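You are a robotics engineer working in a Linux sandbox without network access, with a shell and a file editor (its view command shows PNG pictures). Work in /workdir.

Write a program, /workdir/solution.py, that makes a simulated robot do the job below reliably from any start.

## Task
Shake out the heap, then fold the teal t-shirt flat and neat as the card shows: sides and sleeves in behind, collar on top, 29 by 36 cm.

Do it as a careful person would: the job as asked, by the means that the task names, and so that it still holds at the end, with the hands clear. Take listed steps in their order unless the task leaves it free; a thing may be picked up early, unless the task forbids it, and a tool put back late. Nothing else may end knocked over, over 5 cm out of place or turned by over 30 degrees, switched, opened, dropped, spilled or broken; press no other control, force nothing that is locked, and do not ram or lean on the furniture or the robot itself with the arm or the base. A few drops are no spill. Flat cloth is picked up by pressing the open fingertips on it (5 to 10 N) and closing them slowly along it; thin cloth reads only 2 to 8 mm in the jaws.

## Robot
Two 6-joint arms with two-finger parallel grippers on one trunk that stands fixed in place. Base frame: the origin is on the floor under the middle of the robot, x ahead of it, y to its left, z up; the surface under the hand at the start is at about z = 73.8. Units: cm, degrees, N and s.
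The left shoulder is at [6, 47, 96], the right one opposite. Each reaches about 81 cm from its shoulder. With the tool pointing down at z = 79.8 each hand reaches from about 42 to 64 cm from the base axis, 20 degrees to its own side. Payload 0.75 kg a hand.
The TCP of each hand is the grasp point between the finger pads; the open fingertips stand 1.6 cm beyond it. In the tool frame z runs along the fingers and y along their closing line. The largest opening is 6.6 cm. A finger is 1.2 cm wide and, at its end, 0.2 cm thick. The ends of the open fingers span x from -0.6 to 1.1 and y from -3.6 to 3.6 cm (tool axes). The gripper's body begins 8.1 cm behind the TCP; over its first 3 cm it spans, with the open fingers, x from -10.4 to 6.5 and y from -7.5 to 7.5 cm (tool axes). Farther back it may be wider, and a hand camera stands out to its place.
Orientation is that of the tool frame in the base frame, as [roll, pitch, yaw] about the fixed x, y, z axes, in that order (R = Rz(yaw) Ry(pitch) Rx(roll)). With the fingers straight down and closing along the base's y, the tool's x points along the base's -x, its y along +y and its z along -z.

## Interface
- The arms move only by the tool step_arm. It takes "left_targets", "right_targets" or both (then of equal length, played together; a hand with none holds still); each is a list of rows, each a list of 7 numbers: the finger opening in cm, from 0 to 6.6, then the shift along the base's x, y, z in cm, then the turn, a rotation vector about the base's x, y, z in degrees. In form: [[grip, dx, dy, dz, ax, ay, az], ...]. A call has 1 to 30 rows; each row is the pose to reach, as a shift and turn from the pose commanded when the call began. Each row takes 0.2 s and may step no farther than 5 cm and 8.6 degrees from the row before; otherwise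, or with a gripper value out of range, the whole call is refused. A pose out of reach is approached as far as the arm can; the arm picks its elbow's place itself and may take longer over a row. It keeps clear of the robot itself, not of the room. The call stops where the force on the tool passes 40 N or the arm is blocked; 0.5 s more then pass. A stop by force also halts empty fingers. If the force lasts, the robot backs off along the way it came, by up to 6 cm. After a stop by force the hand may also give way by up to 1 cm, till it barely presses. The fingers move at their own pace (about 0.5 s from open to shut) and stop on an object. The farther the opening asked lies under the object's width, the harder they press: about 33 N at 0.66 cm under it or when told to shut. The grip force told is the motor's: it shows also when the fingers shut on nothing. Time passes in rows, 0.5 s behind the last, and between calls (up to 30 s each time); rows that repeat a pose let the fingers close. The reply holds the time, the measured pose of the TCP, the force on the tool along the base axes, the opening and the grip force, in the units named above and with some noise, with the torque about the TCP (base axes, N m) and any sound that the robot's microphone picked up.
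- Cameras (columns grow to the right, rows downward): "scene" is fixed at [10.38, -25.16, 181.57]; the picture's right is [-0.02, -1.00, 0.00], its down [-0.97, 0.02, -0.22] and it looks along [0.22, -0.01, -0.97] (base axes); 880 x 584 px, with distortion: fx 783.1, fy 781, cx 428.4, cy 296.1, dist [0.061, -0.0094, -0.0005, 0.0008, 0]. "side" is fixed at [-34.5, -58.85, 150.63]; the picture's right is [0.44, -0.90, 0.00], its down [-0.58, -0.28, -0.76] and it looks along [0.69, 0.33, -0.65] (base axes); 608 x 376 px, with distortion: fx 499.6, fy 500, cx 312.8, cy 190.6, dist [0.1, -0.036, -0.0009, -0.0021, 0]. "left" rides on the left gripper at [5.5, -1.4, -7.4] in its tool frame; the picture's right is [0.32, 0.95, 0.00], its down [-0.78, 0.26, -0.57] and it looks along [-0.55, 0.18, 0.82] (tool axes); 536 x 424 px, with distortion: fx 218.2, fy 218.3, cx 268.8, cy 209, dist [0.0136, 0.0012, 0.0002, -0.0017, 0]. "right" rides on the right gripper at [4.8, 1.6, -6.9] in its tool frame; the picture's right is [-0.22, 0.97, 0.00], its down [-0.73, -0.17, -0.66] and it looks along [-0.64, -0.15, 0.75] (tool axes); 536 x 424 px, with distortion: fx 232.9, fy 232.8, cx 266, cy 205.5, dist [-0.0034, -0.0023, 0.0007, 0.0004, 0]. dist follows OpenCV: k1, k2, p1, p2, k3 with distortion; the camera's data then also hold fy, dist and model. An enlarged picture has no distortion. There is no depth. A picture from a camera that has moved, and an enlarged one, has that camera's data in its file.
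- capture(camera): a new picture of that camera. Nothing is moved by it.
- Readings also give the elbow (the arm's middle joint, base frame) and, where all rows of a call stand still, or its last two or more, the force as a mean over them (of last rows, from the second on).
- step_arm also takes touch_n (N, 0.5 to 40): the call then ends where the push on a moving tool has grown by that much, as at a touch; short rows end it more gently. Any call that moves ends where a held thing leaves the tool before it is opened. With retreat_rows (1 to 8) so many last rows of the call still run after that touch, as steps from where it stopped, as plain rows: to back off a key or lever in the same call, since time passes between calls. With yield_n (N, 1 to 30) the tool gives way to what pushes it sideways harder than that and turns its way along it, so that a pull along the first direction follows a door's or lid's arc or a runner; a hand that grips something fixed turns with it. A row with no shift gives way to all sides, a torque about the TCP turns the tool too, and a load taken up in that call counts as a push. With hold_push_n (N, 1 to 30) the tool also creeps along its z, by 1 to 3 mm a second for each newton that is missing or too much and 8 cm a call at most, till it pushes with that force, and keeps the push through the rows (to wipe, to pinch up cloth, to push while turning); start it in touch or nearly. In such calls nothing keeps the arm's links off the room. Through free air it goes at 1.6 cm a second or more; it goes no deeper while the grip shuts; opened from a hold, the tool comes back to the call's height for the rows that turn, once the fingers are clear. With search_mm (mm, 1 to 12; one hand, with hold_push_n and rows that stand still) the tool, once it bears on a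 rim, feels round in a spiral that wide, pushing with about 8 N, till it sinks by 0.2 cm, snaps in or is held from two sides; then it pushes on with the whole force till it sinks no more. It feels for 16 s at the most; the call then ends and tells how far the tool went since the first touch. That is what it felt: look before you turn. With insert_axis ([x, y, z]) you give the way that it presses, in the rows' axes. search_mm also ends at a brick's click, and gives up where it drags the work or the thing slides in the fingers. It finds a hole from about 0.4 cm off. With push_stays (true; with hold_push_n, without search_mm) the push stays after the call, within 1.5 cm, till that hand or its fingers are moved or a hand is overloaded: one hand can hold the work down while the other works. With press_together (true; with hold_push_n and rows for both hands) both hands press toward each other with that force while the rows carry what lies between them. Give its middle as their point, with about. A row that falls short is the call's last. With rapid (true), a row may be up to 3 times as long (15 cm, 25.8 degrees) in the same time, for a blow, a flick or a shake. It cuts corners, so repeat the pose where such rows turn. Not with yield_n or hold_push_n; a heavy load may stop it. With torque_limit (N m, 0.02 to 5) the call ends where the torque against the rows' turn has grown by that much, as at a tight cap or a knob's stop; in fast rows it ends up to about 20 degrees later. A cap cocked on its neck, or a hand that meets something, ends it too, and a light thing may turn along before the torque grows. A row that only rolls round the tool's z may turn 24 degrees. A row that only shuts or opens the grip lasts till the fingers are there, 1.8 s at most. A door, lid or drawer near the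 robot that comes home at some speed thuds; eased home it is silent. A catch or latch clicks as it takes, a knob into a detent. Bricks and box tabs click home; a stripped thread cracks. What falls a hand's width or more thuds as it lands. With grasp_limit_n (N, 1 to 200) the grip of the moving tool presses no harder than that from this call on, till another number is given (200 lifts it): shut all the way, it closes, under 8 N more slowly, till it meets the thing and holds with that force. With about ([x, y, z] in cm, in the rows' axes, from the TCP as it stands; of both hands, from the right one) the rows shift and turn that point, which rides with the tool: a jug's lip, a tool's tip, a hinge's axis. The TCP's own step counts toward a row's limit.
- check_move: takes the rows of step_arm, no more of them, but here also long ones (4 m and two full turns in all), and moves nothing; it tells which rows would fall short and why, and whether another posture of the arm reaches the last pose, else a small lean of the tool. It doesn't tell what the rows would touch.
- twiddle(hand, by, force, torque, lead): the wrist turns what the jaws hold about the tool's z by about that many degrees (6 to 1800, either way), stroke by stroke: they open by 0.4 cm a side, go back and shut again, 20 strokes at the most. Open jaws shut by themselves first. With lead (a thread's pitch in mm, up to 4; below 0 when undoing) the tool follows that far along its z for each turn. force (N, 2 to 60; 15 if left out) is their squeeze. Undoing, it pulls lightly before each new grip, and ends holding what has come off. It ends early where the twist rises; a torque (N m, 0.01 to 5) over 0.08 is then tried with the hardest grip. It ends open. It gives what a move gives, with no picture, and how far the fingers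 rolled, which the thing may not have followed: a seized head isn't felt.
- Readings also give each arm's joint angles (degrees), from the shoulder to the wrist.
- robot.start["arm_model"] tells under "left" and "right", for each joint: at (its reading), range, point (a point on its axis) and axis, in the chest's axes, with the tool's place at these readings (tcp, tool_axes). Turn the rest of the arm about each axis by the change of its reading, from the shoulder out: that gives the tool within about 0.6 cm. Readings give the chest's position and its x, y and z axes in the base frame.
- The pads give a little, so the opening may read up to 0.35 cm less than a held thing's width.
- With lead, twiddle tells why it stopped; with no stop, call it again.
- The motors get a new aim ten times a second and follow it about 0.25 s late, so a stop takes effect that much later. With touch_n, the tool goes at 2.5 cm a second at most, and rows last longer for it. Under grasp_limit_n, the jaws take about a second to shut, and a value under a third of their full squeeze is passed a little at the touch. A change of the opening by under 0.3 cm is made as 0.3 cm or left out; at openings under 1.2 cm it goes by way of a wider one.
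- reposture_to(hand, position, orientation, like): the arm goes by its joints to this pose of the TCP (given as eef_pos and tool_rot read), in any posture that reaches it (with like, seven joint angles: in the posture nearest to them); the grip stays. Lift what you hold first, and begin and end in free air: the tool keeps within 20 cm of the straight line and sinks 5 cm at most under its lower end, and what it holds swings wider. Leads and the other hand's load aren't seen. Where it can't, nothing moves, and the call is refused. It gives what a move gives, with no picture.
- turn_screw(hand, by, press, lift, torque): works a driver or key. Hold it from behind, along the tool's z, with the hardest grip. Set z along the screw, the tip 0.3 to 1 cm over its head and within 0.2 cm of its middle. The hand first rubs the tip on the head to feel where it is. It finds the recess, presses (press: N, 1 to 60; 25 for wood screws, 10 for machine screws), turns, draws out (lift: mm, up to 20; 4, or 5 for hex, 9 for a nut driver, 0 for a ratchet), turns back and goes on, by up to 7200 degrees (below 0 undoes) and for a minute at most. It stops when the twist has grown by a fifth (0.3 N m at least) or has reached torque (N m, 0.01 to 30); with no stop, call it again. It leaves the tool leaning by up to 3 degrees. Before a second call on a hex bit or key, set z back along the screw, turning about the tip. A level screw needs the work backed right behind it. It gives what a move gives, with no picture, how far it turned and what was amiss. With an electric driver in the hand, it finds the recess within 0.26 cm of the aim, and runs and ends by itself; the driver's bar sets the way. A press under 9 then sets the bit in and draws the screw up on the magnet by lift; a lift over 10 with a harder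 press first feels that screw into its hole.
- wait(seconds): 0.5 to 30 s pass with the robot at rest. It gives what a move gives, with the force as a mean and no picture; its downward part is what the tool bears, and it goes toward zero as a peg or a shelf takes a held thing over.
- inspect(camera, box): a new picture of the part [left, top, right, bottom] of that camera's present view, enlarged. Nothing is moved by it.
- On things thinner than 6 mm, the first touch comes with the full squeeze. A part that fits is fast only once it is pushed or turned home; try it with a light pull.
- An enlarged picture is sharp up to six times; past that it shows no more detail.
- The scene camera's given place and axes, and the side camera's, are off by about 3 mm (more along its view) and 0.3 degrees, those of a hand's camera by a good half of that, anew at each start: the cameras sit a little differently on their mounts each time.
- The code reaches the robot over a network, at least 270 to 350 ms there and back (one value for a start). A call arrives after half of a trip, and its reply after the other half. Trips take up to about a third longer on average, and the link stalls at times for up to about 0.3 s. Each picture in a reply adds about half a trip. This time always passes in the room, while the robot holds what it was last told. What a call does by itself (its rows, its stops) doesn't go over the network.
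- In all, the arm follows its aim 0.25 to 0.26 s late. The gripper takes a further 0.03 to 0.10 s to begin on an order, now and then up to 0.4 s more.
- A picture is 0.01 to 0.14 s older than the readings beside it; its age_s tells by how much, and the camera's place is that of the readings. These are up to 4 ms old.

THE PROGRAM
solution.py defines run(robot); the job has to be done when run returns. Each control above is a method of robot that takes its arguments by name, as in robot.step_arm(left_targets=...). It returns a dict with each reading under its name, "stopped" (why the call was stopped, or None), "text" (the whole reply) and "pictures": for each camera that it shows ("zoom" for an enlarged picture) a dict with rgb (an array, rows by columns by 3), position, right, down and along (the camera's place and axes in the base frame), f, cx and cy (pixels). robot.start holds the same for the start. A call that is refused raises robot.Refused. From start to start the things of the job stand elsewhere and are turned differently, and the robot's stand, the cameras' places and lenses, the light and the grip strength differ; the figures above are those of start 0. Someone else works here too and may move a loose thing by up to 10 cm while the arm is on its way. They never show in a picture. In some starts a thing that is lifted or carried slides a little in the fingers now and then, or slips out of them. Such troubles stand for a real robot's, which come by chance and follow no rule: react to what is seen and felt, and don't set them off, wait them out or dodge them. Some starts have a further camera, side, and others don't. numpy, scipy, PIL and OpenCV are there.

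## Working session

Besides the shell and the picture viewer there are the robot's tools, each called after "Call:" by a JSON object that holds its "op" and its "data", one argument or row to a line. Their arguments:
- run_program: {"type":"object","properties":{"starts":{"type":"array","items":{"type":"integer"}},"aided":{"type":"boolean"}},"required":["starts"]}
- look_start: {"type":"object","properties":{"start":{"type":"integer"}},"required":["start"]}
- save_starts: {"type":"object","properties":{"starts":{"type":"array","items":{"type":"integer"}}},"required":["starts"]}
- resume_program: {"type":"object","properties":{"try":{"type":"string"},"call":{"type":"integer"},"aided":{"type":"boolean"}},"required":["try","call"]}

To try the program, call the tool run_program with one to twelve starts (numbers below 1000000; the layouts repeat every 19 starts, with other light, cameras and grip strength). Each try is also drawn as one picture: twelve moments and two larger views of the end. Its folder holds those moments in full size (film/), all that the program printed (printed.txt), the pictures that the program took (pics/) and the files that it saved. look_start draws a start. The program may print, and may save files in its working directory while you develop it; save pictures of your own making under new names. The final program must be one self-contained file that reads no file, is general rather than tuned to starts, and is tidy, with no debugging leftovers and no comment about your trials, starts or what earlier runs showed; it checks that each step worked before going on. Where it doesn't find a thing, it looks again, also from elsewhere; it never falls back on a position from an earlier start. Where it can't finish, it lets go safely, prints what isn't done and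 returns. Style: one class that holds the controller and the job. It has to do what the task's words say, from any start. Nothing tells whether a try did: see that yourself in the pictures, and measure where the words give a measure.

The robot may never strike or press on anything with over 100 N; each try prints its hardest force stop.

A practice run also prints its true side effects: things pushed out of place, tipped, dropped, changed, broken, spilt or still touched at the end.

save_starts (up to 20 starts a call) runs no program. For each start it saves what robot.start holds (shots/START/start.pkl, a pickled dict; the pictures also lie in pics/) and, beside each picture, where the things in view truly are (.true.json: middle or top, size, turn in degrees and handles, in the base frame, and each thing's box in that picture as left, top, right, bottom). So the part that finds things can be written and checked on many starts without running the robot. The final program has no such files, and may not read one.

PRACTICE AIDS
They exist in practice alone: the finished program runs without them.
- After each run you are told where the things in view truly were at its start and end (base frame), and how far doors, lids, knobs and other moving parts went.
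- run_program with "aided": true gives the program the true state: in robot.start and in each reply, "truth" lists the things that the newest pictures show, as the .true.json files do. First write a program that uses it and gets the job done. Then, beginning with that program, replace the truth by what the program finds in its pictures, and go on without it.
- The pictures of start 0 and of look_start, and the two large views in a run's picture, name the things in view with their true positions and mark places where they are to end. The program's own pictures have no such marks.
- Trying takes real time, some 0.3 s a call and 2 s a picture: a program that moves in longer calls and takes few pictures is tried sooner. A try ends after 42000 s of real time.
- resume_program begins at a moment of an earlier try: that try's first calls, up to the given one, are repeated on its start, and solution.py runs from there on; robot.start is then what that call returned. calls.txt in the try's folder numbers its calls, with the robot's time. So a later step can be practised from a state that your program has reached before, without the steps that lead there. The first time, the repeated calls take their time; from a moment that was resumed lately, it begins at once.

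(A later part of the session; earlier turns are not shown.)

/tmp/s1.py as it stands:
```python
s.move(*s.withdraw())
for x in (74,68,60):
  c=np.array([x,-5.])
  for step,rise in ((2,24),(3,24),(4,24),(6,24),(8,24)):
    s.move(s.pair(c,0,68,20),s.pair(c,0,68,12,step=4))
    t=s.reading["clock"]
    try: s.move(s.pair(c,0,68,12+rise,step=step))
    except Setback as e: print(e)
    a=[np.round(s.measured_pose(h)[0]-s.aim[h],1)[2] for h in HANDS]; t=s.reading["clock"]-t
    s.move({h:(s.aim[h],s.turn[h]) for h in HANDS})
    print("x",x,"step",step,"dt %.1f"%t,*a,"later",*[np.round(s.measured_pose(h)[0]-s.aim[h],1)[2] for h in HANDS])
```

```bash
cd /workdir; ls; wc -l src/*.py; cat dev/s1.py; tail -5 solution.py
```

```text
build.py
dev
geo.py
lg.sh
mont.py
pics
runs
sheet.py
shots
show.sh
solution.py
src
src_028
src_033
src_038
st.sh
start0
topv.py
view
  148 src/a_head.py
  292 src/b_motion.py
  240 src/c_vision.py
  183 src/d_unfold.py
  127 src/devwrap.py
  107 src/e_fold.py
   15 src/z_tail.py
 1112 total
def look(s, c, h):
    cam = s.sidecam
    px = project(cam, s.above(c, h))[0]
    s.call("inspect", camera="side", box=[int(max(px[0] - 130, 0)), int(max(px[1] - 100, 0)), int(min(px[0] + 130, cam["rgb"].shape[1])), int(min(px[1] + 100, cam["rgb"].shape[0]))])
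    s.survey(["scene"], 1.5)
def stereo(s, way):
    origin, way = s.find_print(way)
    print("> stereo", origin.round(2).tolist(), way)
    for aside in (-14, 0):
        s.move({"right": (s.above(origin + [aside, 13] @ frame(way), 42), way - 90)}, {"rows": 2})
        s.call("capture", camera="right")
s.sidecam = s.picture("side")
s.scoop(22.0)
centre, way, rest = s.note_hold(); span = rest + 2.5
s.move(*s.sweep(centre, way, (0, 12, rest + 1, 3), (0, 35, span, 6)))
edge, way = np.array([35.0, -9.0]), -4.0
s.move(*s.sweep(edge, way, *[(8, h, span, 7) for h in (55, 51, 57)]), {"rows": 2})
print("> hang"); look(s, edge + [8, 0], 36)
plain = s.pair
def pair(centre, way, span, height, lean=None, **leg):
    leg = plain(centre, way, span, height, **leg)
    for h in HANDS:
        p, f = leg[h]; az = s.azimuth(h, p); t = s.tilts(h, p)[0]
        best = None
        for pitch in range(0, 100, 3):
            R = Rotation.from_euler("Z", way, degrees=True) * Rotation.from_euler("YX", [-pitch, -SIDE[h] * np.interp(height, [3, 14], [25, 55])], degrees=True) * FINGERS_DOWN
            a, b, c = s.posture(h, p, R.apply(UP))
            if a < 79 and b > 26 and 17 < abs(c) < 120: break
        print("  ", h, p.round(), pitch, round(c)); leg[h] = p, R
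    return leg
s.pair = pair; span += 1.5
s.move(s.pair(edge + 8 * along(way), way, span, 57, rows=5), *s.sweep(edge, way, *[(8, h, span, 7) for h in (51, 57)]), {"rows": 2})
print("> hang"); look(s, edge + [8, 0], 36)
s.lay_sides(edge, way, span, dict.fromkeys(HANDS, FRONT))
print("> hang"); look(s, edge + [8, 0], 3)
s.let_go(6.0, rise=1.0)
print("END", np.round(s.measure(way + 90), 1), round(s.truth["top_z"] - s.table, 1))
s.call("capture", camera="side")
        print("EXC", repr(e)[:200], [f.name for f in traceback.extract_tb(e.__traceback__) if f.name != "f"][2:])


RESUME = {'n': 98, 'table': 73.091, 'touches': [73.324, 73.066, 73.301, 72.902, 73.116, 72.89], 'grey': {'scene': [0.008, -0.127], 'left': [-0.037, -0.017], 'right': [-0.032, -0.13]}, 'camera_skew': {'left': [0.861, 0.607, 1.766], 'right': [3.122, -3.745, -2.957]}, 'edges': [[19.004, -1.115, 42.0], [66.193, 41.375, -48.0], [65.843, -53.135, 222.0]], 'card': [34.2, -36.9, 62.6], 'twist': {'left': 79.529, 'right': -30.296}}
SCRIPT = 'def look(s, c, h):\n    cam = s.sidecam\n    px = project(cam, s.above(c, h))[0]\n    s.call("inspect", camera="side", box=[int(max(px[0] - 130, 0)), int(max(px[1] - 100, 0)), int(min(px[0] + 130, cam["rgb"].shape[1])), int(min(px[1] + 100, cam["rgb"].shape[0]))])\n    s.survey(["scene"], 1.5)\ndef stereo(s, way):\n    origin, way = s.find_print(way)\n    print("> stereo", origin.round(2).tolist(), way)\n    for aside in (-14, 0):\n        s.move({"right": (s.above(origin + [aside, 13] @ frame(way), 42), way - 90)}, {"rows": 2})\n        s.call("capture", camera="right")\ns.sidecam = s.picture("side")\ns.scoop(22.0)\ncentre, way, rest = s.note_hold(); span = rest + 2.5\ns.move(*s.sweep(centre, way, (0, 12, rest + 1, 3), (0, 35, span, 6)))\nedge, way = np.array([35.0, -9.0]), -4.0\ns.move(*s.sweep(edge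, way, *[(8, h, span, 7) for h in (55, 51, 57)]), {"rows": 2})\nprint("> hang"); look(s, edge + [8, 0], 36)\nplain = s.pair\ndef pair(centre, way, span, height, lean=None, **leg):\n    leg = plain(centre, way, span, height, **leg)\n    for h in HANDS:\n        p, f = leg[h]; az = s.azimuth(h, p); t = s.tilts(h, p)[0]\n        best = None\n        for pitch in range(0, 100, 3):\n            R = Rotation.from_euler("Z", way, degrees=True) * Rotation.from_euler("YX", [-pitch, -SIDE[h] * np.interp(height, [3, 14], [25, 55])], degrees=True) * FINGERS_DOWN\n            a, b, c = s.posture(h, p, R.apply(UP))\n            if a < 79 and b > 26 and 17 < abs(c) < 120: break\n        print("  ", h, p.round(), pitch, round(c)); leg[h] = p, R\n    return leg\ns.pair = pair; span += 1.5\ns.move(s.pair(edge + 8 * along(way), way, span, 57, rows=5), *s.sweep(edge, way, *[(8, h, span, 7) for h in (51, 57)]), {"rows": 2})\nprint("> hang"); look(s, edge + [8, 0], 36)\ns.lay_sides(edge, way, span, dict.fromkeys(HANDS, FRONT))\nprint("> hang"); look(s, edge + [8, 0], 3)\ns.let_go(6.0, rise=1.0)\nprint("END", np.round(s.measure(way + 90), 1), round(s.truth["top_z"] - s.table, 1))\ns.call("capture", camera="side")\n'
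```

```bash
cd /workdir; cat src/a_head.py src/b_motion.py
```

```text
"""Shakes out a heaped t-shirt and folds it to 29 by 36 cm, front and collar on top.

Lengths are in cm, angles in degrees, places in the robot's base frame.
"""
import itertools
import re

import cv2
import numpy as np
from scipy import ndimage, optimize
from scipy.spatial.transform import Rotation

HANDS = ("left", "right")
OTHER = {"left": "right", "right": "left"}
SIDE = {"left": 1, "right": -1}
OPEN = 6.6
FINGERTIP = 1.6
UPPER_ARM, HAND_LENGTH = 30.3, 20.0
TABLE_REACH = 71.0
TABLE_WIDTH, PLATE_FRONT = 70.0, 18.0
MIDDLE = np.array([45.0, -7.0])
UP = np.array([0.0, 0.0, 1.0])
FINGERS_DOWN = Rotation.from_euler("xyz", [180, 0, 180], degrees=True)

WIDTH, LENGTH, TOLERANCE = 29.0, 36.0, 2.5
HEM_WIDTH, SHIRT_LENGTH, SLEEVE_SPAN, SLEEVES_TO_HEM = 47.5, 68.5, 69.0, 55.0
PRINT_TO_CREASE, HELD_LINE, FRONT, LEAD = 16.1, 12.0, 25.0, 9.5

CARD_WIDTH, CARD_DEPTH, CARD_HEIGHT = 36.0, 10.5, 19.6

# The table is mapped from above: rows run toward the robot, columns to its right.
MAP_CORNER, MAP_SCALE, MAP_SHAPE = np.array([105.0, 60.0]), 4, (400, 520)
GRID = MAP_CORNER - np.moveaxis(np.indices(MAP_SHAPE), 0, -1) / MAP_SCALE


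class Setback(Exception):
    """A step did not work; the job has to go back to an earlier one."""


def norm(v):
    return np.linalg.norm(v, axis=-1)


def unit(v):
    return np.asarray(v, float) / max(norm(v), 1e-9)


def heading(v):
    return float(np.degrees(np.arctan2(v[1], v[0])))


def along(angle):
    return np.stack([np.cos(np.radians(angle)), np.sin(np.radians(angle))], -1)


def frame(angle):
    """The rows are the directions ahead and to the left."""
    return along(np.array([angle, angle + 90.0]))


def wrap(angle, period=360.0):
    return (angle + period / 2) % period - period / 2


def at_height(xy, z):
    xy = np.asarray(xy, float)[..., :2]
    return np.concatenate([xy, np.zeros_like(xy[..., :1]) + np.asarray(z)[..., None]], -1)


def attitude(azimuth, tilt=0.0, spin=0.0):
    """Fingers leaning by tilt toward azimuth, and spun about their own axis."""
    return Rotation.from_euler("ZYZ", [azimuth, -tilt, spin], degrees=True) * FINGERS_DOWN


def disc(radius):
    size = 2 * round(radius * MAP_SCALE) + 1
    return cv2.getStructuringElement(cv2.MORPH_ELLIPSE, (size, size))


def largest(mask):
    count, labels, stats, _ = cv2.connectedComponentsWithStats(mask.astype(np.uint8))
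    return labels == 1 + np.argmax(stats[1:, 4]) if count > 1 else np.zeros(mask.shape, bool)


def sample(image, pixels):
    """An image's values at (column, row) places."""
    pixels = np.asarray(pixels, float)
    values = ndimage.map_coordinates(image, pixels.reshape(-1, 2).T[::-1], np.float32, order=1, mode="nearest")
    return values.reshape(pixels.shape[:-1]).astype(float)


def lookup(table_map, xy):
    return sample(table_map, ((MAP_CORNER - xy) * MAP_SCALE)[..., ::-1])


def project(camera, points):
    """Pixels of points in a picture, and whether they fall inside it."""
    offset = points - camera["position"]
    depth = offset @ camera["along"]
    x, y = (np.clip(offset @ camera[axis] / np.maximum(depth, 1e-3), -1.7, 1.7) for axis in ("right", "down"))
    r2 = x * x + y * y
    k1, k2, p1, p2, k3 = np.zeros(5) if camera.get("dist") is None else camera["dist"]
    radial = 1 + r2 * (k1 + r2 * (k2 + r2 * k3))
    column = camera["cx"] + camera["f"] * (x * radial + 2 * p1 * x * y + p2 * (r2 + 2 * x * x))
    row = camera["cy"] + (camera.get("fy") or camera["f"]) * (y * radial + p1 * (r2 + 2 * y * y) + 2 * p2 * x * y)
    rows, columns = camera["rgb"].shape[:2]
    inside = (depth > 1) & (1 + 3 * k1 * r2 + 5 * k2 * r2 ** 2 > 0.2)
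    inside &= (column > 1) & (column < columns - 2) & (row > 1) & (row < rows - 2)
    return np.stack([column, row], -1), inside


def tints(rgb):
    """How red and how blue each pixel is against its green."""
    logs = np.log(cv2.GaussianBlur(rgb.astype(np.float32), (0, 0), 0.8) + 4)
    return logs[..., 0] - logs[..., 1], logs[..., 2] - logs[..., 1]


def card_likeness(camera):
    """Positive where a picture shows lettered cream paper, negative elsewhere."""
    warm = cv2.GaussianBlur(camera["red"] / 2 - camera["blue"], (0, 0), 1.5)
    light = np.log(camera["rgb"][..., 0] + np.float32(4))
    light -= np.median(light[(abs(warm) < 0.03) & (light > np.percentile(light, 35))])
    paper = cv2.morphologyEx(light, cv2.MORPH_CLOSE, np.ones((5, 5)))
    cream = (warm > 0.05) & (paper > -0.1)
    cream &= cv2.blur((cream & (paper - light > 0.15)).astype(np.float32), (31, 31)) > 0.04
    return cream - np.float32(0.35)


def shortfall(margin, wanted, weight=1.0):
    return weight * np.maximum(wanted - margin, 0) ** 2


class ShirtFolder:
    def __init__(self, robot):
        self.robot = robot
        self.reading = robot.start
        self.shoulder = {hand: np.array([6.0, 47.0 * SIDE[hand], 96.0]) for hand in HANDS}
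        self.aim, self.turn, self.grip = {}, {}, {hand: OPEN for hand in HANDS}
        self.adopt_pose(HANDS)
        self.twist = dict.fromkeys(HANDS, 0.0)
        self.table, self.touches = 73.8, []
        self.grey = {}
        self.camera_skew = {hand: np.zeros(3) for hand in HANDS}
        self.viewpoints = itertools.cycle((0, 8, -8))
        self.edges = self.card = None
        self.on_table = self.off_card = self.access = None
        self.shirt = self.known = self.lettering = None

    # ---------------------------------------------------------------- moving the arms

    def call(self, control, **arguments):
        reply = getattr(self.robot, control)(**arguments)
        if "left_eef_pos" in reply:
            self.reading = reply
        return reply

    def measured_pose(self, hand):
        return (np.array(self.reading[hand + "_eef_pos"], float),
                Rotation.from_euler("xyz", self.reading[hand + "_tool_rot"], degrees=True))

    def adopt_pose(self, hands):
        for hand in hands:
            self.aim[hand], self.turn[hand] = self.measured_pose(hand)

    def azimuth(self, hand, place):
        return heading(np.asarray(place)[:2] - self.shoulder[hand][:2])

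    def facing(self, hand, place, turn):
        """The way that a hand would face if its fingers were brought upright."""
        azimuth = self.azimuth(hand, place)
        fingers = turn.apply(UP)
        tilt = np.degrees(np.arctan2(fingers[:2] @ along(azimuth), -fingers[2]))
        closing = (attitude(azimuth, tilt).inv() * turn).apply([0, 1.0, 0])
        return azimuth + np.degrees(np.arctan2(closing[0], closing[1]))

    def posture(self, hand, place, fingers):
        """The angles at shoulder, elbow and wrist that put the TCP at a place, for each direction of the fingers."""
        wrist = place - HAND_LENGTH * fingers - self.shoulder[hand]
        out = np.maximum(norm(wrist[..., :2]), 1e-6)
        bend = np.arccos(np.minimum(norm(wrist) / (2 * UPPER_ARM), 1))
        slope = np.arctan2(out, wrist[..., 2])
        forearm, under = (at_height(wrist[..., :2] * (np.sin(angle) / out)[..., None], np.cos(angle))
                          for angle in (slope + bend, slope + bend + np.pi / 2))
        wrist_bend = np.arccos(np.clip((forearm * fingers).sum(-1), -1, 1)) * np.sign((under * fingers).sum(-1))
        return np.degrees([slope - bend, 2 * bend, wrist_bend])

    def reaches(self, hand, place, fingers):
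        shoulder, elbow, wrist = self.posture(hand, place, fingers)
        return (shoulder < 79) & (elbow > 26) & (wrist > 17) & (wrist < 120)

    def rows_needed(self, hand, start, end, rapid):
        """How many rows a step between two poses takes. An outstretched arm is slow to lift."""
        longest, widest = (14, 20) if rapid else (4.5, 8)
        shift, out = end[0] - start[0], norm((end[0] - self.shoulder[hand])[:2])
        before, after = (self.posture(hand, pose[0], pose[1].apply(UP))[0] for pose in (start, end))
        return 1 + int(max(norm(shift) / longest, np.degrees((end[1] * start[1].inv()).magnitude()) / widest,
                           abs(shift[2]) / np.interp(out, [50, 60], [14, 5]), (before - after) / np.interp(out, [54, 60, 68], [30, 10, 5])))

    def tilts(self, hand, place, toward=None):
        """The tilts of the fingers with which a place is reached."""
        tilts = np.arange(0, np.clip(43 + 4 * (place[2] - self.table - 3), 43, 134))
        way = along(self.azimuth(hand, place) if toward is None else toward)
        fingers = at_height(np.sin(np.radians(tilts))[:, None] * way, -np.cos(np.radians(tilts)))
        tilts = tilts[self.reaches(hand, place, fingers)]
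        return tilts[tilts - np.arange(len(tilts)) == tilts[0]] if len(tilts) else tilts

    def track(self, hand, legs, counts):
        """One hand's rows along the legs. Where a leg names no rotation, the fingers hang as upright as they can."""
        places, facings = [self.aim[hand]], [self.facing(hand, self.aim[hand], self.turn[hand])]
        grips, fixed = [self.grip[hand]], {0: self.turn[hand]}
        for leg, count in zip(legs, counts):
            place, turn, grip = (*leg.get(hand, (places[-1], fixed.get(len(places) - 1))), None, None)[:3]
            if isinstance(turn, Rotation):
                fixed[len(places) - 1 + count], turn = turn, self.facing(hand, place, turn)
            places += list(np.linspace(places[-1], place, count + 1)[1:])
            facings += list(np.linspace(facings[-1], facings[-1] if turn is None else turn, count + 1)[1:])
            grip = grips[-1] if grip is None else grip
            grips += list(np.linspace(grips[-1] if min(grip, grips[-1]) > 0 else grip, grip, count + 1)[1:])
        spans = []
        for row in range(len(places)):
            place = places[row]
            for _ in range(60):
                tilts = self.tilts(hand, place)
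                if len(tilts):
                    break
                place = place + 0.5 * unit((self.shoulder[hand] - place) * [1, 1, place[2] > self.shoulder[hand][2]])
            spans.append(tilts[[0, -1]] if len(tilts) else (0, 0))
            if row not in fixed:
                places[row] = place
        least, most = np.transpose(spans)
        rows = np.arange(len(places))
        tilts = np.minimum((least - 6.0 * abs(rows[:, None] - rows)).max(1), most)
        azimuths = [self.azimuth(hand, place) for place in places]
        turns = [attitude(azimuth, tilt, facing - azimuth) for azimuth, tilt, facing in zip(azimuths, tilts, facings)]
        track, first = [], 0
        for count in counts:
            last = first + count
            start, end = (fixed.get(row, turns[row]) for row in (first, last))
            direct = first in fixed and last in fixed and (end * start.inv()).magnitude() < 0.5
            extra = [(start * turns[first].inv()).as_rotvec(), (end * turns[last].inv()).as_rotvec()]
            for row in range(first + 1, last + 1):
                share = (row - first) / count
                if direct:
                    turn = Rotation.from_rotvec(share * (end * start.inv()).as_rotvec()) * start
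                else:
                    turn = Rotation.from_rotvec(extra[0] + share * (extra[1] - extra[0])) * turns[row]
                track.append((places[row], turn, grips[row]))
            first = last
        return track

    def move(self, *legs, **options):
        """Moves through legs. A leg gives hands their (place, facing or rotation, grip), and may set
        the length of a row ("step") or the least number of rows ("rows")."""
        hands = [hand for hand in HANDS if any(hand in leg for leg in legs)]
        now = {hand: (self.aim[hand], self.facing(hand, self.aim[hand], self.turn[hand])) for hand in hands}
        counts = []
        for leg in legs:
            count = leg.get("rows", 1)
            for hand in set(hands) & set(leg):
                place, turn = (*leg[hand], None)[:2]
                facing = self.facing(hand, place, turn) if isinstance(turn, Rotation) else turn
                facing = now[hand][1] if facing is None else facing
                count = max(count, norm(place - now[hand][0]) / leg.get("step", 8), abs(facing - now[hand][1]) / 14)
                now[hand] = place, facing
            counts.append(int(np.ceil(count)))
        tracks = {hand: self.track(hand, legs, counts) for hand in hands}
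        options.setdefault("rapid", "hold_push_n" not in options)
        options.setdefault("grasp_limit_n", 200)
        rows, before = [], {hand: (self.aim[hand], self.turn[hand]) for hand in hands}
        for row in range(sum(counts)):
            after = {hand: tracks[hand][row] for hand in hands}
            shift = {hand: after[hand][0] - before[hand][0] for hand in hands}
            swing = {hand: (after[hand][1] * before[hand][1].inv()).as_rotvec() for hand in hands}
            parts = max(self.rows_needed(hand, before[hand], after[hand], options["rapid"]) for hand in hands)
            for share in np.arange(1, parts + 1) / parts:
                rows.append({hand: (before[hand][0] + share * shift[hand],
                                    Rotation.from_rotvec(share * swing[hand]) * before[hand][1],
                                    after[hand][2]) for hand in hands})
            before = after
        self.play(rows, options)

    def play(self, rows, options):
        """Sends rows to the robot, and goes on behind any row that falls short."""
        while rows:
            part = rows[:30]
            targets = {hand + "_targets": [[float(np.clip(grip, 0, OPEN)), *map(float, place - self.aim[hand]),
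                                            *map(float, (turn * self.turn[hand].inv()).as_rotvec(degrees=True))]
                                           for place, turn, grip in (row[hand] for row in part)] for hand in part[0]}
            reply = self.call("step_arm", **targets, **options)
            short = dict(re.findall(r"(left|right) hand out of reach, approached as far as the arm can: rows? (\d+)", reply["text"]))
            ended = re.findall(r"row (\d+)", reply["stopped"] or "") or list(short.values()) or [len(part)]
            done = int(np.clip(max(map(int, ended)), 1, len(part)))
            for hand, pose in part[done - 1].items():
                self.aim[hand], self.turn[hand], self.grip[hand] = pose
            astray = part[0] if reply["stopped"] else short
            self.adopt_pose(astray)
            if reply["stopped"] and "left the tool" not in reply["stopped"]:
                raise Setback(reply["stopped"])
            rows = rows[done:]
            if astray and rows:
                return self.move(*({**row, "step": 14} for row in rows[min(2, len(rows) - 1):]), **options)

    def above(self, xy, height):
        return at_height(xy, self.table + height)

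    def lookout(self, hand):
        """Where a hand is out of the way and its camera sees the table."""
        return self.above([48, 48 * SIDE[hand] - 4], 44), attitude(-80 * SIDE[hand], 22), OPEN

    def withdraw(self, hands=HANDS):
        inward = {hand: self.aim[hand] + 0.05 * (self.shoulder[hand] - self.aim[hand]) for hand in hands}
        return ({hand: (at_height(inward[hand], max(self.aim[hand][2], self.table + 28)),) for hand in hands},
                {**{hand: self.lookout(hand) for hand in hands}, "step": 10})

    def pair(self, centre, way, span, height, lean=None, **leg):
        """A leg with the hands span apart across the direction way, turned to that line as they took the cloth.
        With lean, the fingers point ahead by that angle, but never straight along the forearm."""
        for hand in HANDS:
            place = self.above(centre + SIDE[hand] * span / 2 * along(way + 90), height)
            azimuth = self.azimuth(hand, place)
            turn = np.clip(way - 90 * SIDE[hand] + self.twist[hand], azimuth - 125, azimuth + 125)
            if lean:
                toward = azimuth + SIDE[hand] * max(SIDE[hand] * (way - azimuth), 34)
                turn = attitude(toward, lean, turn - toward)
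            leg[hand] = place, turn
        return leg

    def sweep(self, origin, way, *stations, lean=None):
        """Legs for both hands through (ahead of origin, height, span, step) stations."""
        return [self.pair(origin + ahead * along(way), way, span, height, lean, step=step) for ahead, height, span, step in stations]

    def drape(self, start, way, span, length, height):
        """Legs that trail a hanging length of cloth onto the table from start on, till the hands are down at height.
        They run ahead of it, so that it is dragged a little and drawn out flat."""
        drops = np.linspace(0, length - height, 2 + int((length - height) / 6.2))
        stations = [(drop + LEAD * (1 - np.exp(-drop / 6)), length - drop, span, 4.5) for drop in drops]
        return [self.pair(start, way, span, length + 6, step=7), {"rows": 3}, *self.sweep(start, way, *stations)]

    # ---------------------------------------------------------------- holding cloth

    def fingertips_at(self, hand, xy, facing):
        """The pose with both fingertips on the table at xy, facing as nearly that way as reach allows."""
        azimuth = self.azimuth(hand, xy)
        for toward in np.linspace(facing, azimuth, 11):
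            tilts = self.tilts(hand, self.above(xy + along(azimuth), 0.3), toward)
            if len(tilts) > 8:
                break
        turn = attitude(toward, min(tilts[0] + min(tilts[0], 3), tilts[-1]) if len(tilts) else 42)
        return self.above(xy, 0) - FINGERTIP * turn.apply(UP), turn

    def seat(self, poses, openings, stop=1.2):
        """Sets open fingers down on the table, pressing lightly. On the way each hand's camera corrects its aim."""
        def hover(height, **leg):
            return {hand: (place + height * UP, turn, openings[hand]) for hand, (place, turn) in poses.items()} | leg

        far = max(norm((self.aim[hand] - poses[hand][0])[:2]) for hand in poses) > 8
        approach = [{hand: (place + 24 * UP, self.facing(hand, place, turn), openings[hand])
                     for hand, (place, turn) in poses.items()} | {"step": 10}, hover(stop + 7, step=6)] if far else []
        self.move(*approach, hover(stop + 3, step=3))
        poses = {hand: (place + at_height(self.offset_seen(hand, place[:2]), 0), turn) for hand, (place, turn) in poses.items()}
        self.move(hover(stop + 2), hover(stop, step=1))
        for _ in range(6):
            self.adopt_pose(poses)
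            before = dict(self.aim)
            self.move({hand: (at_height(place, self.aim[hand][2]), turn) for hand, (place, turn) in poses.items()},
                      {"rows": 7}, hold_push_n=5)
            self.adopt_pose(poses)
            if all(before[hand][2] - self.aim[hand][2] < (2.0 if self.reading[hand + "_force"][2] > 3.2 else 0.3) for hand in poses):
                break

    def pinch(self, spots, opening=4.0):
        """Pinches up flat cloth near its outline with one hand or both; spots gives each its (xy, facing)."""
        for attempt in range(3):
            self.seat({hand: self.fingertips_at(hand, *spot) for hand, spot in spots.items()},
                      dict.fromkeys(spots, opening + 0.7 * attempt), 1.2 if self.touches else 2.0)
            self.touches += [(self.aim[hand] + FINGERTIP * self.turn[hand].apply(UP))[2] - 0.25 for hand in spots]
            self.table = float(np.median(self.touches))
            self.shut({hand: -0.3 * UP for hand in spots}, 6)
            empty = [hand for hand in spots if not self.holds(hand)]
            if len(empty) != 1 or attempt == 2:
                break
            xy, facing = spots[empty[0]]
            self.look_closely(empty[0], xy)
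            spots = {empty[0]: (self.rim_spot(empty[0], xy), facing)}
        self.check_hold(spots)

    def pinch_both(self, spots):
        arms = [np.linspace(self.shoulder[hand][:2], spots[hand], 30) for hand in HANDS]
        if norm(arms[0][:, None] - arms[1]).min() < 14 or any(lookup(self.access[hand], spots[hand]) < -1 for hand in HANDS):
            raise Setback("the shirt's corners lie out of reach")
        self.pinch({hand: (spots[hand], self.azimuth(hand, spots[hand])) for hand in HANDS})

    def shut(self, shifts, rows, **options):
        """Closes seated fingers slowly, while each hand goes on by its shift, and lifts them a little."""
        goals = {hand: self.aim[hand] + shift for hand, shift in shifts.items()}
        self.move({hand: (goals[hand], self.turn[hand], 1.5) for hand in goals} | {"rows": rows},
                  {hand: (goals[hand] - 0.1 * UP, self.turn[hand], 0) for hand in goals},
                  {hand: (goals[hand] + 0.3 * UP, self.turn[hand]) for hand in goals} | {"rows": 4}, rapid=False, **options)
        self.adopt_pose(goals)
        self.move({hand: (self.aim[hand] + 5 * UP, self.turn[hand]) for hand in goals} | {"step": 1.7})
        for gentle in (12, 17, 7):
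            slack = [hand for hand in goals if self.holds(hand) and self.reading[hand + "_grip_force"] < 18]
            for limit in (gentle, 200) if slack else ():
                self.move({hand: (self.aim[hand], self.turn[hand]) for hand in slack}, grasp_limit_n=limit)

    def holds(self, hand):
        return self.grip[hand] == 0 and self.reading[hand + "_gripper_width"] > 0.06

    def check_hold(self, hands=HANDS):
        for hand in hands:
            if not self.holds(hand):
                raise Setback(f"the {hand} hand has no cloth in it")

    def note_hold(self):
        """Notes how the hands are turned to the line between them, and tells its centre, way and span."""
        line = (self.aim["left"] - self.aim["right"])[:2]
        way = wrap(heading(line) - 90)
        for hand in HANDS:
            self.twist[hand] = self.facing(hand, self.aim[hand], self.turn[hand]) - way + 90 * SIDE[hand]
        return self.aim["right"][:2] + line / 2, way, norm(line)

    def tension(self):
        line = unit(self.aim["left"] - self.aim["right"])
        return (np.array(self.reading["right_force"]) - self.reading["left_force"]) @ line / 2

    def let_go(self, out=2.0, hands=HANDS, rise=3.0):
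        """Opens the hands, slips them off the cloth outward and takes them to their lookouts."""
        line = unit((self.aim["left"] - self.aim["right"]) * [1, 1, 0])
        self.move({hand: (self.aim[hand] + 0.3 * SIDE[hand] * line, self.turn[hand], 3.5) for hand in hands} | {"rows": 3},
                  {hand: (self.aim[hand] + out * SIDE[hand] * line + rise * UP,) for hand in hands} | {"step": 2},
                  *self.withdraw(hands))

    def put_down(self):
        """Brings whatever is held back to the middle of the table, and the hands to their lookouts."""
        for hand in sorted(HANDS, key=self.holds):
            if self.holds(hand) and not self.holds(OTHER[hand]):
                self.move({hand: (at_height(self.aim[hand], max(self.aim[hand][2], self.table + 50)),)},
                          {hand: (self.above(MIDDLE, 70), self.azimuth(hand, MIDDLE))}, {hand: (self.above(MIDDLE, 9),), "step": 6})
            if self.grip[hand] < OPEN or norm(self.aim[hand] - self.lookout(hand)[0]) > 3:
                self.let_go(0, [hand])
```

```bash
cd /workdir; cat src/e_fold.py src/z_tail.py
```

```text
    # ---------------------------------------------------------------- folding

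    def look_at_front(self, way):
        self.find_shirt()
        found = self.find_print(way)
        if not found:
            raise Setback("the print is not on top")
        return found

    def fold_across(self, spots):
        """Takes the open shirt by its sides and lays it down with the hem's half behind. Tells the direction from collar to crease."""
        self.pinch(spots, 3.5)
        centre, way, rest = self.note_hold()
        rest = max(rest, HEM_WIDTH - 7)
        span = rest + 4.5
        self.move(*self.sweep(centre, way, (-2, 14, rest + 1, 4), (-8, 46, span, 6), (-8, 40, span, 8), (-8, 47, span, 8)))
        self.check_hold()

        def cost(place):
            shoulder = place(-32.5, WIDTH / 2)
            return (sum(shortfall(lookup(self.access[hand], place(0, SIDE[hand] * 22)), 1, 2) for hand in HANDS)
                    + shortfall(lookup(self.on_table, shoulder), 6, 2) + shortfall(shoulder[..., 0], 29, 2)
                    + shortfall(-norm(shoulder - self.shoulder["right"][:2]), -60)
                    + sum(shortfall(lookup(self.off_card, place(*spot)), 3, 1.5) for spot in ((-41, -24), (-33, -26), (-24, -30), (-16, -30))))

        crease, way = self.best_place((62, 0, 24), cost)
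        self.move(*self.drape(crease - 45 * along(way), way, span, LENGTH + 1.5, 4.5),
                  *self.sweep(crease, way, (-2, 3.5, span - 1, 2), (0, 2.6, rest + 1, 1.5)))
        self.check_hold()
        self.let_go()
        return way

    def scoop(self, way):
        """Takes all layers along the line of the left fold: at the shoulder, where they lie open, and at the crease."""
        origin, way = self.look_at_front(way)
        middle, ahead = origin + HELD_LINE * along(way + 90), along(way)
        to_shoulder, to_crease = (self.reach_of_cloth(middle, way + turn) for turn in (180, 0))
        if not 29 < to_shoulder + to_crease < 38:
            raise Setback("the fold across is not where it should be")
        outer_tip = self.above(middle - (to_shoulder + 0.9) * ahead, 0)
        for roll in range(0, 40, 3):
            turn = Rotation.from_rotvec(at_height(roll * ahead, 0), degrees=True) * attitude(way, 10, -90)
            if self.reaches("right", outer_tip + at_height([6, 2] @ frame(way), 2), turn.apply(UP)):
                break
        self.seat({"left": self.fingertips_at("left", middle + (to_crease - 1.1) * ahead, way - 90),
                   "right": (outer_tip - turn.apply([0, -OPEN / 2 - 0.2, FINGERTIP]), turn)}, {"left": 3.8, "right": OPEN})
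        self.shut({"left": -0.4 * UP, "right": at_height(3.0 * ahead, -0.7)}, 8, hold_push_n=4)

    def lay_sides(self, edge, way, span, fronts):
        """Trails the far side onto the table, then turns the front back over it; the held side slips in under it.
        fronts says how much cloth each hand is to keep on top. Tells by how much more it is, as far as that is seen."""
        def leg(station, step):
            stations = {hand: station(fronts[hand]) for hand in HANDS}
            return {hand: self.sweep(edge, way, (*stations[hand], step))[0][hand] for hand in HANDS} | {"step": step}

        self.move(*self.sweep(edge, way, *[(-9, height, span, 7) for height in (55, 51, 57)]), {"rows": 2},
                  *self.sweep(edge, way, (-9, 51, span, 4), (3, 45.5, span, 4), (16, 37, span, 4)),
                  leg(lambda front: (50 - front, front + 3, span), 3))
        self.move(leg(lambda front: (11.5 + 1.5 * (FRONT - front), 14, span), 3.5),
                  leg(lambda front: (2 * (FRONT - front), 3, span - 1), 2.5))
        self.check_hold()
        self.survey(["scene"], 1.5)
        excess, steps = {}, np.arange(FRONT - 8, FRONT + 10, 0.1)
        for hand in HANDS:
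            line = (0.85 * self.aim[hand] + 0.15 * self.aim[OTHER[hand]])[:2] + steps[:, None] * along(way)
            bare = lookup(self.known & ~self.shirt, line) > 0.5
            if bare.any():
                excess[hand] = steps[bare.argmax()] - FRONT
        return {hand: excess.get(hand, excess.get(OTHER[hand], 0.0)) for hand in HANDS}

    def fold_sides(self):
        """Folds both sides in behind, again if the width comes out wrong. Tells the direction from collar to crease."""
        centre, way, rest = self.note_hold()
        span = rest + 2.5
        self.move(*self.sweep(centre, way, (0, 12, rest + 1, 3), (0, 35, span, 6)))
        self.check_hold()

        def cost(place):
            return (sum(shortfall(lookup(self.access[hand], place(ahead, SIDE[hand] * 14)), margin)
                        for hand in HANDS for ahead, margin in ((0, 5), (25, 0)))
                    + shortfall(lookup(self.off_card, place(10, -22)), 6))

        edge, way = self.best_place((35, -9, -4), cost)
        fronts = dict.fromkeys(HANDS, FRONT)
        for attempt in range(3):
            excess = self.lay_sides(edge, way, span, fronts)
            if attempt == 2 or max(map(abs, excess.values())) < 1.5:
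                break
            fronts = {hand: np.clip(fronts[hand] - excess[hand], FRONT - 5, FRONT + 4) for hand in HANDS}
            self.move(*self.sweep(edge, way, (8, 25, span, 6)))
        self.let_go(6.0, rise=1.0)
        return way + 90

    def measure(self, way):
        """The folded shirt's width and length, how far its collar is off the middle, and how far anything sticks out."""
        self.survey(height=1.3)
        found = self.find_print(way)
        if not found:
            raise Setback("the print is not on top")
        origin, way = found
        points = GRID[self.shirt] - origin
        way = min(way + np.arange(-10, 10, 0.5), key=lambda trial: np.ptp(points @ frame(trial).T, axis=0).prod())
        down, across = frame(way) @ points.T
        levels = np.linspace(down.min() + 8, down.max() - 3, 12)
        left, right = (np.median([self.reach_of_cloth(origin + level * along(way), way + turn) for level in levels]) for turn in (90, -90))
        return np.ptp(across), np.ptp(down), (left - right) / 2, max(across.max() - left, -across.min() - right)

    def work(self):
        for _ in range(2):
            try:
                if self.access is None:
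                    self.find_room()
                self.hold_hem()
                self.scoop(self.fold_across(self.lay_open()))
                self.look_at_front(self.fold_sides())
                return
            except Setback as setback:
                print(f"Starting over: {setback}")


def run(robot):
    ShirtFolder(robot).work()
```

```bash
cd /workdir; cat src/c_vision.py
```

```text
    # ---------------------------------------------------------------- seeing

    def picture(self, name):
        """A new picture, with how much like the shirt each of its pixels is."""
        camera = dict(self.call("capture", camera=name)["pictures"][name], name=name)
        for key in ("position", "right", "down", "along"):
            camera[key] = np.asarray(camera[key], float)
        red, blue = tints(camera["rgb"])
        if name not in self.grey:
            pixels, inside = project(camera, self.above(GRID[120:320:4, 200:360:4], 0))
            self.grey[name] = [float(np.percentile(sample(tint, pixels[inside]), 60)) for tint in (red, blue)]
        camera["red"], camera["blue"] = red - self.grey[name][0], blue - self.grey[name][1]
        threshold = np.interp(camera["rgb"][..., 1], [170, 230], [0.24, 0.13])
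        camera["teal"] = np.clip(-1.9 - 2.4 * camera["red"] / threshold, 0, 1) * (abs(camera["blue"]) < 0.25) * (red < -0.05)
        return camera

    def view(self, camera, points, skew=None):
        """Pixels of points in a picture, and whether it shows them unhidden by the robot."""
        name = camera["name"]
        if name in HANDS:
            tcp, turn = self.measured_pose(name)
            skew = self.camera_skew[name] if skew is None else skew
            points = tcp + (points - tcp) @ Rotation.from_rotvec(skew, degrees=True).as_matrix()
        pixels, seen = project(camera, points)
        rays = points - camera["position"]
        rays /= norm(rays)[..., None]
        if name in HANDS:
            eye, rays = turn.inv().apply(camera["position"] - tcp), rays @ turn.as_matrix()
            gap = self.reading[name + "_gripper_width"] / 2
            for plane, end in ((2.2, -2.5), (1.2, 2.1), (-0.9, 2.1), (-2.2, -2.5)):
                hit = eye + rays * (plane - eye[0]) / np.minimum(rays[..., :1], -1e-3)
                aside, ahead = abs(hit[..., 1]) - gap, hit[..., 2]
                seen &= ~((ahead < end) & (aside > -0.4) & (aside < 2 - 0.6 * ahead)) & (ahead > -7)
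        else:
            for hand in HANDS:
                tcp, turn = self.measured_pose(hand)
                elbow, wrist = np.array(self.reading[hand + "_elbow"]), tcp - HAND_LENGTH * turn.apply(UP)
                links = [(self.shoulder[hand], elbow, 7), (elbow, wrist, 5.5), (wrist, tcp, 5),
                         (tcp + turn.apply([-5, 0, -10]), tcp + turn.apply([1, 0, -10]), 8.5)]
                for start, end, radius in links:
                    for ball in np.linspace(start, end, 2 + int(norm(end - start) / 6)) - camera["position"]:
                        seen &= ball @ ball - (rays @ ball) ** 2 > radius ** 2
        return pixels, seen

    def align(self, camera, shirt, known):
        """Finds by how much a hand's camera is turned, from the outline that the scene camera knows."""
        near = known & (cv2.dilate(shirt.astype(np.uint8), disc(10)) > 0) & (self.on_table > 1)
        points, wanted = self.above(GRID[::4, ::4][near[::4, ::4]], 0.8), shirt[::4, ::4][near[::4, ::4]]
        skew = self.camera_skew[camera["name"]]
        for blur in (12, 4, 1.5):
            teal = cv2.GaussianBlur(camera["teal"], (0, 0), blur)
            seen = self.view(camera, points, skew)[1]

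            def misfit(trial):
                return np.append(sample(teal, self.view(camera, points[seen], trial)[0]) - wanted[seen], 0.3 * trial)

            skew = optimize.least_squares(lambda trial: misfit(trial - 100), skew + 100, diff_step=1e-3, max_nfev=12).x - 100
        self.camera_skew[camera["name"]] = skew

    def survey(self, names=("scene", *HANDS), height=0.6):
        """Maps the shirt with the scene camera, and with the hands' cameras where that one sees nothing."""
        points = self.above(GRID, height)
        shirt, known = np.zeros(MAP_SHAPE, bool), np.zeros(MAP_SHAPE, bool)
        self.colours, steepest = np.zeros((*MAP_SHAPE, 3), np.uint8), np.zeros(MAP_SHAPE)
        for name in names:
            camera = self.picture(name)
            if name in HANDS and shirt.sum() > 600 * MAP_SCALE ** 2:
                self.align(camera, shirt, steepest > 1)
            pixels, seen = self.view(camera, points, None if "scene" in names else np.zeros(3))
            rays = camera["position"] - points
            steep = seen * (rays[..., 2] / norm(rays) + (name == "scene")) * (GRID[..., 0] > PLATE_FRONT + 3)
            better = steep > np.maximum(steepest, 0.45)
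            shirt[better] = sample(camera["teal"], pixels[better]) > 0.5
            self.colours[better] = cv2.remap(camera["rgb"], pixels.astype(np.float32), None, cv2.INTER_LINEAR)[better]
            steepest[better], known = steep[better], known | better
        whole = cv2.morphologyEx((shirt & (self.off_card > -1)).astype(np.uint8), cv2.MORPH_CLOSE, disc(1.0))
        hidden = ~known & (cv2.dilate(whole, disc(6)) > 0)
        self.shirt, self.known = largest(ndimage.binary_fill_holes(largest(whole) | hidden) & known), known
        green = np.median(self.colours[shirt, 1]) if shirt.any() else 255
        self.lettering = self.shirt & (self.colours[..., 0] > 1.1 * green)

    def look_closely(self, hand, xy):
        """Maps the shirt round xy with an empty hand's own camera."""
        azimuth = self.azimuth(hand, xy)
        self.move({hand: (at_height(self.aim[hand], max(self.aim[hand][2], self.table + 12)), None, OPEN), "step": 4},
                  {hand: (self.above(xy - 13 * along(azimuth), 15), azimuth)}, {"rows": 2})
        self.survey([hand])

    def offset_seen(self, hand, xy):
        """How far off its mapped place the outline round xy lies, as the hand above it sees it."""
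        camera = self.picture(hand)
        near = xy + np.mgrid[-8:8.1:0.4, -8:8.1:0.4].reshape(2, -1).T
        pixels, seen = self.view(camera, self.above(near, 0.5), np.zeros(3))
        seen &= (lookup(self.known, near) > 0.9) & (lookup(self.on_table, near) > 0)
        weights = np.exp(-norm(near[seen] - xy) ** 2 / 32)
        shifts = np.mgrid[-4:4.1:0.2, -4:4.1:0.2].reshape(2, -1).T
        misfit = abs(lookup(self.shirt, near[seen] - shifts[:, None]) - sample(camera["teal"], pixels[seen])) @ weights
        return shifts[np.argmin(misfit + 2.5 * norm(shifts) ** 2)]

    def corner(self, cost):
        """The place on the outline that is the sharpest for its cost."""
        bare = self.known & ~self.shirt
        rim = self.shirt & ndimage.binary_dilation(bare)
        if not rim.any():
            raise Setback("the shirt's outline was not found")
        filled = 1 - cv2.filter2D(bare.astype(np.float32), -1, disc(6) / disc(6).sum())[rim]
        return GRID[rim][np.argmin(filled + cost(GRID[rim]))]

    def inside(self, tip, depth=2.8):
        """Where to pinch the shirt at a place on its outline."""
        return tip + depth * unit(GRID[self.shirt & (norm(GRID - tip) < 5)].mean(0) - tip)

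    def rim_spot(self, hand, xy, depth=2.8):
        """Where a hand can pinch the corner near xy."""
        tip = self.corner(lambda places: 0.04 * norm(places - xy) + shortfall(lookup(self.access[hand], places), 0, 0.05))
        return self.inside(tip, depth)

    def find_tip(self, hand):
        """The shirt's nearest point, if it is in plain view."""
        points = GRID[self.shirt & (self.access[hand] > 0)]
        tip = points[np.argmin(points[:, 0])] if len(points) else None
        return tip if len(points) and self.known[norm(GRID - tip) < 3].all() else None

    def is_hem(self, left, right):
        """Whether the shirt lies as a flat oblong behind these two corners."""
        width = norm(left - right)
        local = np.mgrid[-6:20, -30:31].reshape(2, -1).T
        margin = np.minimum(local[:, 0], width / 2 - abs(local[:, 1]))
        wrong = lookup(self.shirt, (left + right) / 2 + local @ frame(heading(left - right) - 90)) - (margin > 0)
        return -8 < width - HEM_WIDTH < 5 and abs(wrong[abs(margin) > 2.5]).mean() < 0.06

    def shows_print(self):
        return self.lettering.sum() > 25 * MAP_SCALE ** 2

    def find_print(self, way):
        """The middle of the print's top edge and the direction from collar to hem, which is roughly way."""
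        points = GRID[self.lettering & largest(cv2.dilate(self.lettering.astype(np.uint8), disc(1.0)))]
        if len(points) < 30 * MAP_SCALE ** 2:
            return None

        def crispness(trial):
            profile = np.histogram((points - points.mean(0)) @ along(trial), np.arange(-12, 12, 0.02))[0]
            return np.sum(ndimage.gaussian_filter1d(profile.astype(float), 12, order=1) ** 2)

        way = max(way + np.arange(-30, 30, 0.5), key=crispness)
        down, across = frame(way) @ points.T
        top = np.percentile(down, 3)
        ends = np.percentile(across[down < top + 4], [1, 99])
        return [top, ends.mean()] @ frame(way), way

    def reach_of_cloth(self, start, way):
        """How far the shirt goes on from start in the direction way."""
        steps = np.arange(0, 60, 0.1)
        return float(steps[np.argmax(lookup(self.shirt, start + steps[:, None] * along(way)) < 0.5)])

    def find_edge(self, cameras, start, ways):
        """Finds an edge that passes near start, as (x, y, way), with the bluish table top to its right."""
        offsets, lengths = np.arange(-18, 18, 0.5), np.arange(3, 60, 1.0)
        right = along(ways - 90)[:, None, None]
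        line = start + offsets[:, None, None] * right + lengths[:, None] * along(ways)[:, None, None]
        for camera in cameras:
            cool = cv2.GaussianBlur(camera["blue"] - camera["red"] / 2, (0, 0), 1)
            cloth = cv2.dilate(camera["teal"], np.ones((7, 7)))
            (inner, seen), (outer, also) = (self.view(camera, self.above(line + aside * right, 0)) for aside in (1, -1))
            seen &= also & (sample(cloth, inner) + sample(cloth, outer) < 0.2) & (sample(cool, inner) > -0.06)
            score = (np.clip(sample(cool, inner) - sample(cool, outer), -0.05, 0.05) * seen).sum(2) / 0.05
            score = ndimage.uniform_filter1d(score, 3, axis=1)
            if score.max() > 8:
                turn, shift = np.unravel_index(score.argmax(), score.shape)
                return np.append(start + offsets[shift] * along(ways[turn] - 90), ways[turn])
        raise Setback("an edge of the table was not found")

    def find_card(self, cameras):
        """Finds the card as (far end of its foot, heading of its foot), in scene pictures with the arm in several places."""
        cream = np.max([card_likeness(camera) for camera in cameras], 0)
        back, rise = (a.ravel() for a in np.meshgrid(np.arange(-3.5, CARD_WIDTH, 2.0), np.arange(-0.17, 1, 0.08)))
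        sign = np.where((back > 0) & (rise > 0), 1, -1)

        def score(trials):
            foot, way = trials[:, None, :2], trials[:, None, 2]
            xy = foot - back[:, None] * along(way) + (rise * CARD_DEPTH)[:, None] * along(way - 90)
            pixels, seen = project(cameras[0], self.above(xy, rise * CARD_HEIGHT))
            return (sample(cream, pixels) * sign * seen).sum(1)

        best = np.array([48.0, -40.0, 45.0])
        for steps, reach in (((2.5, 2.5, 5), 9), ((0.6, 0.6, 1.2), 5)):
            trials = best + (np.indices([2 * reach + 1] * 3).reshape(3, -1).T - reach) * steps
            scores = score(trials)
            best = trials[scores.argmax()]
        if scores.max() < 15:
            raise Setback("the card was not found")
        return best

    def map_table(self):
        """Maps how far each place is inside the table's edge, off the card, and within each hand's access."""
        self.on_table = np.min([(GRID - edge[:2]) @ along(edge[2] - 90) for edge in self.edges], 0)
        foot, axes = self.card[:2], np.array([-along(self.card[2]), along(self.card[2] - 90)])
        outside = abs((GRID - foot) @ axes.T - [CARD_WIDTH / 2, 7]) - [CARD_WIDTH / 2, 7]
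        self.off_card = norm(np.maximum(outside, 0)) + np.minimum(outside.max(-1), 0)

        def off_board(xy, height):
            local, slope = at_height((xy - foot) @ axes.T, height), np.array([0, CARD_DEPTH, CARD_HEIGHT])
            nearest = np.clip(local @ slope / (slope @ slope), 0, 1)[..., None] * slope
            nearest[..., 0] = np.clip(local[..., 0], 0, CARD_WIDTH)
            return norm(local - nearest)

        self.access = {}
        for hand in HANDS:
            offset = GRID - self.shoulder[hand][:2]
            out = np.maximum(norm(offset), 1)
            tilt = np.radians(np.clip((out - 52) * 2.1, 0, 42))
            margins = [TABLE_REACH - out, out - 28, self.on_table - 2, GRID[..., 0] - np.maximum(26, 6 + 0.37 * abs(offset[..., 1]))]
            for up_hand, up_arm, radius in ((0, 0, 4), (12, 0, 9), (21, 0, 5), (21, 7, 3)):
                xy = GRID - offset * ((up_hand * np.sin(tilt) + up_arm) / out)[..., None]
                margins.append(off_board(xy, up_hand * np.cos(tilt) + 0.45 * up_arm) - radius)
            self.access[hand] = np.min(margins, 0)

    def find_room(self):
        """Finds the table's edges and the card. Each time it is called, the hands look from another place."""
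        shift = next(self.viewpoints)
        place, turn, grip = self.lookout("left")
        self.move(self.withdraw()[0], {"left": (place - [abs(shift), shift, 0], turn, grip),
                                       "right": (self.above([12 + shift, -18], 40), 80.0), "step": 10})
        cameras = [self.picture("scene"), self.picture("left")]
        left = self.find_edge(cameras, np.array([PLATE_FRONT, 0]), np.arange(25, 66, 1.0))
        far = self.find_edge(cameras, left[:2] + TABLE_WIDTH * along(left[2]), left[2:] - 90)
        self.edges = left, far, left + [*TABLE_WIDTH * along(left[2] - 90), 180]
        self.move(self.withdraw()[1])
        self.card = self.find_card([cameras[0], self.picture("scene")])
        self.map_table()

    def best_place(self, usual, cost):
        """The place and direction near the usual (x, y, way) that suit a lay best. The cost is given a
        function that turns (ahead, left) offsets into places, for all candidates at once."""
        changes = np.mgrid[-12:13, -14:15, -20:21:2].reshape(3, -1).T
        centre, way = usual[:2] + changes[:, :2] * 1.0, usual[2] + changes[:, 2] * 1.0
        costs = cost(lambda ahead, left: centre + ahead * along(way) + left * along(way + 90))
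        best = np.argmin(costs + changes ** 2 @ [0.03, 0.03, 0.01])
        return centre[best], way[best]
```

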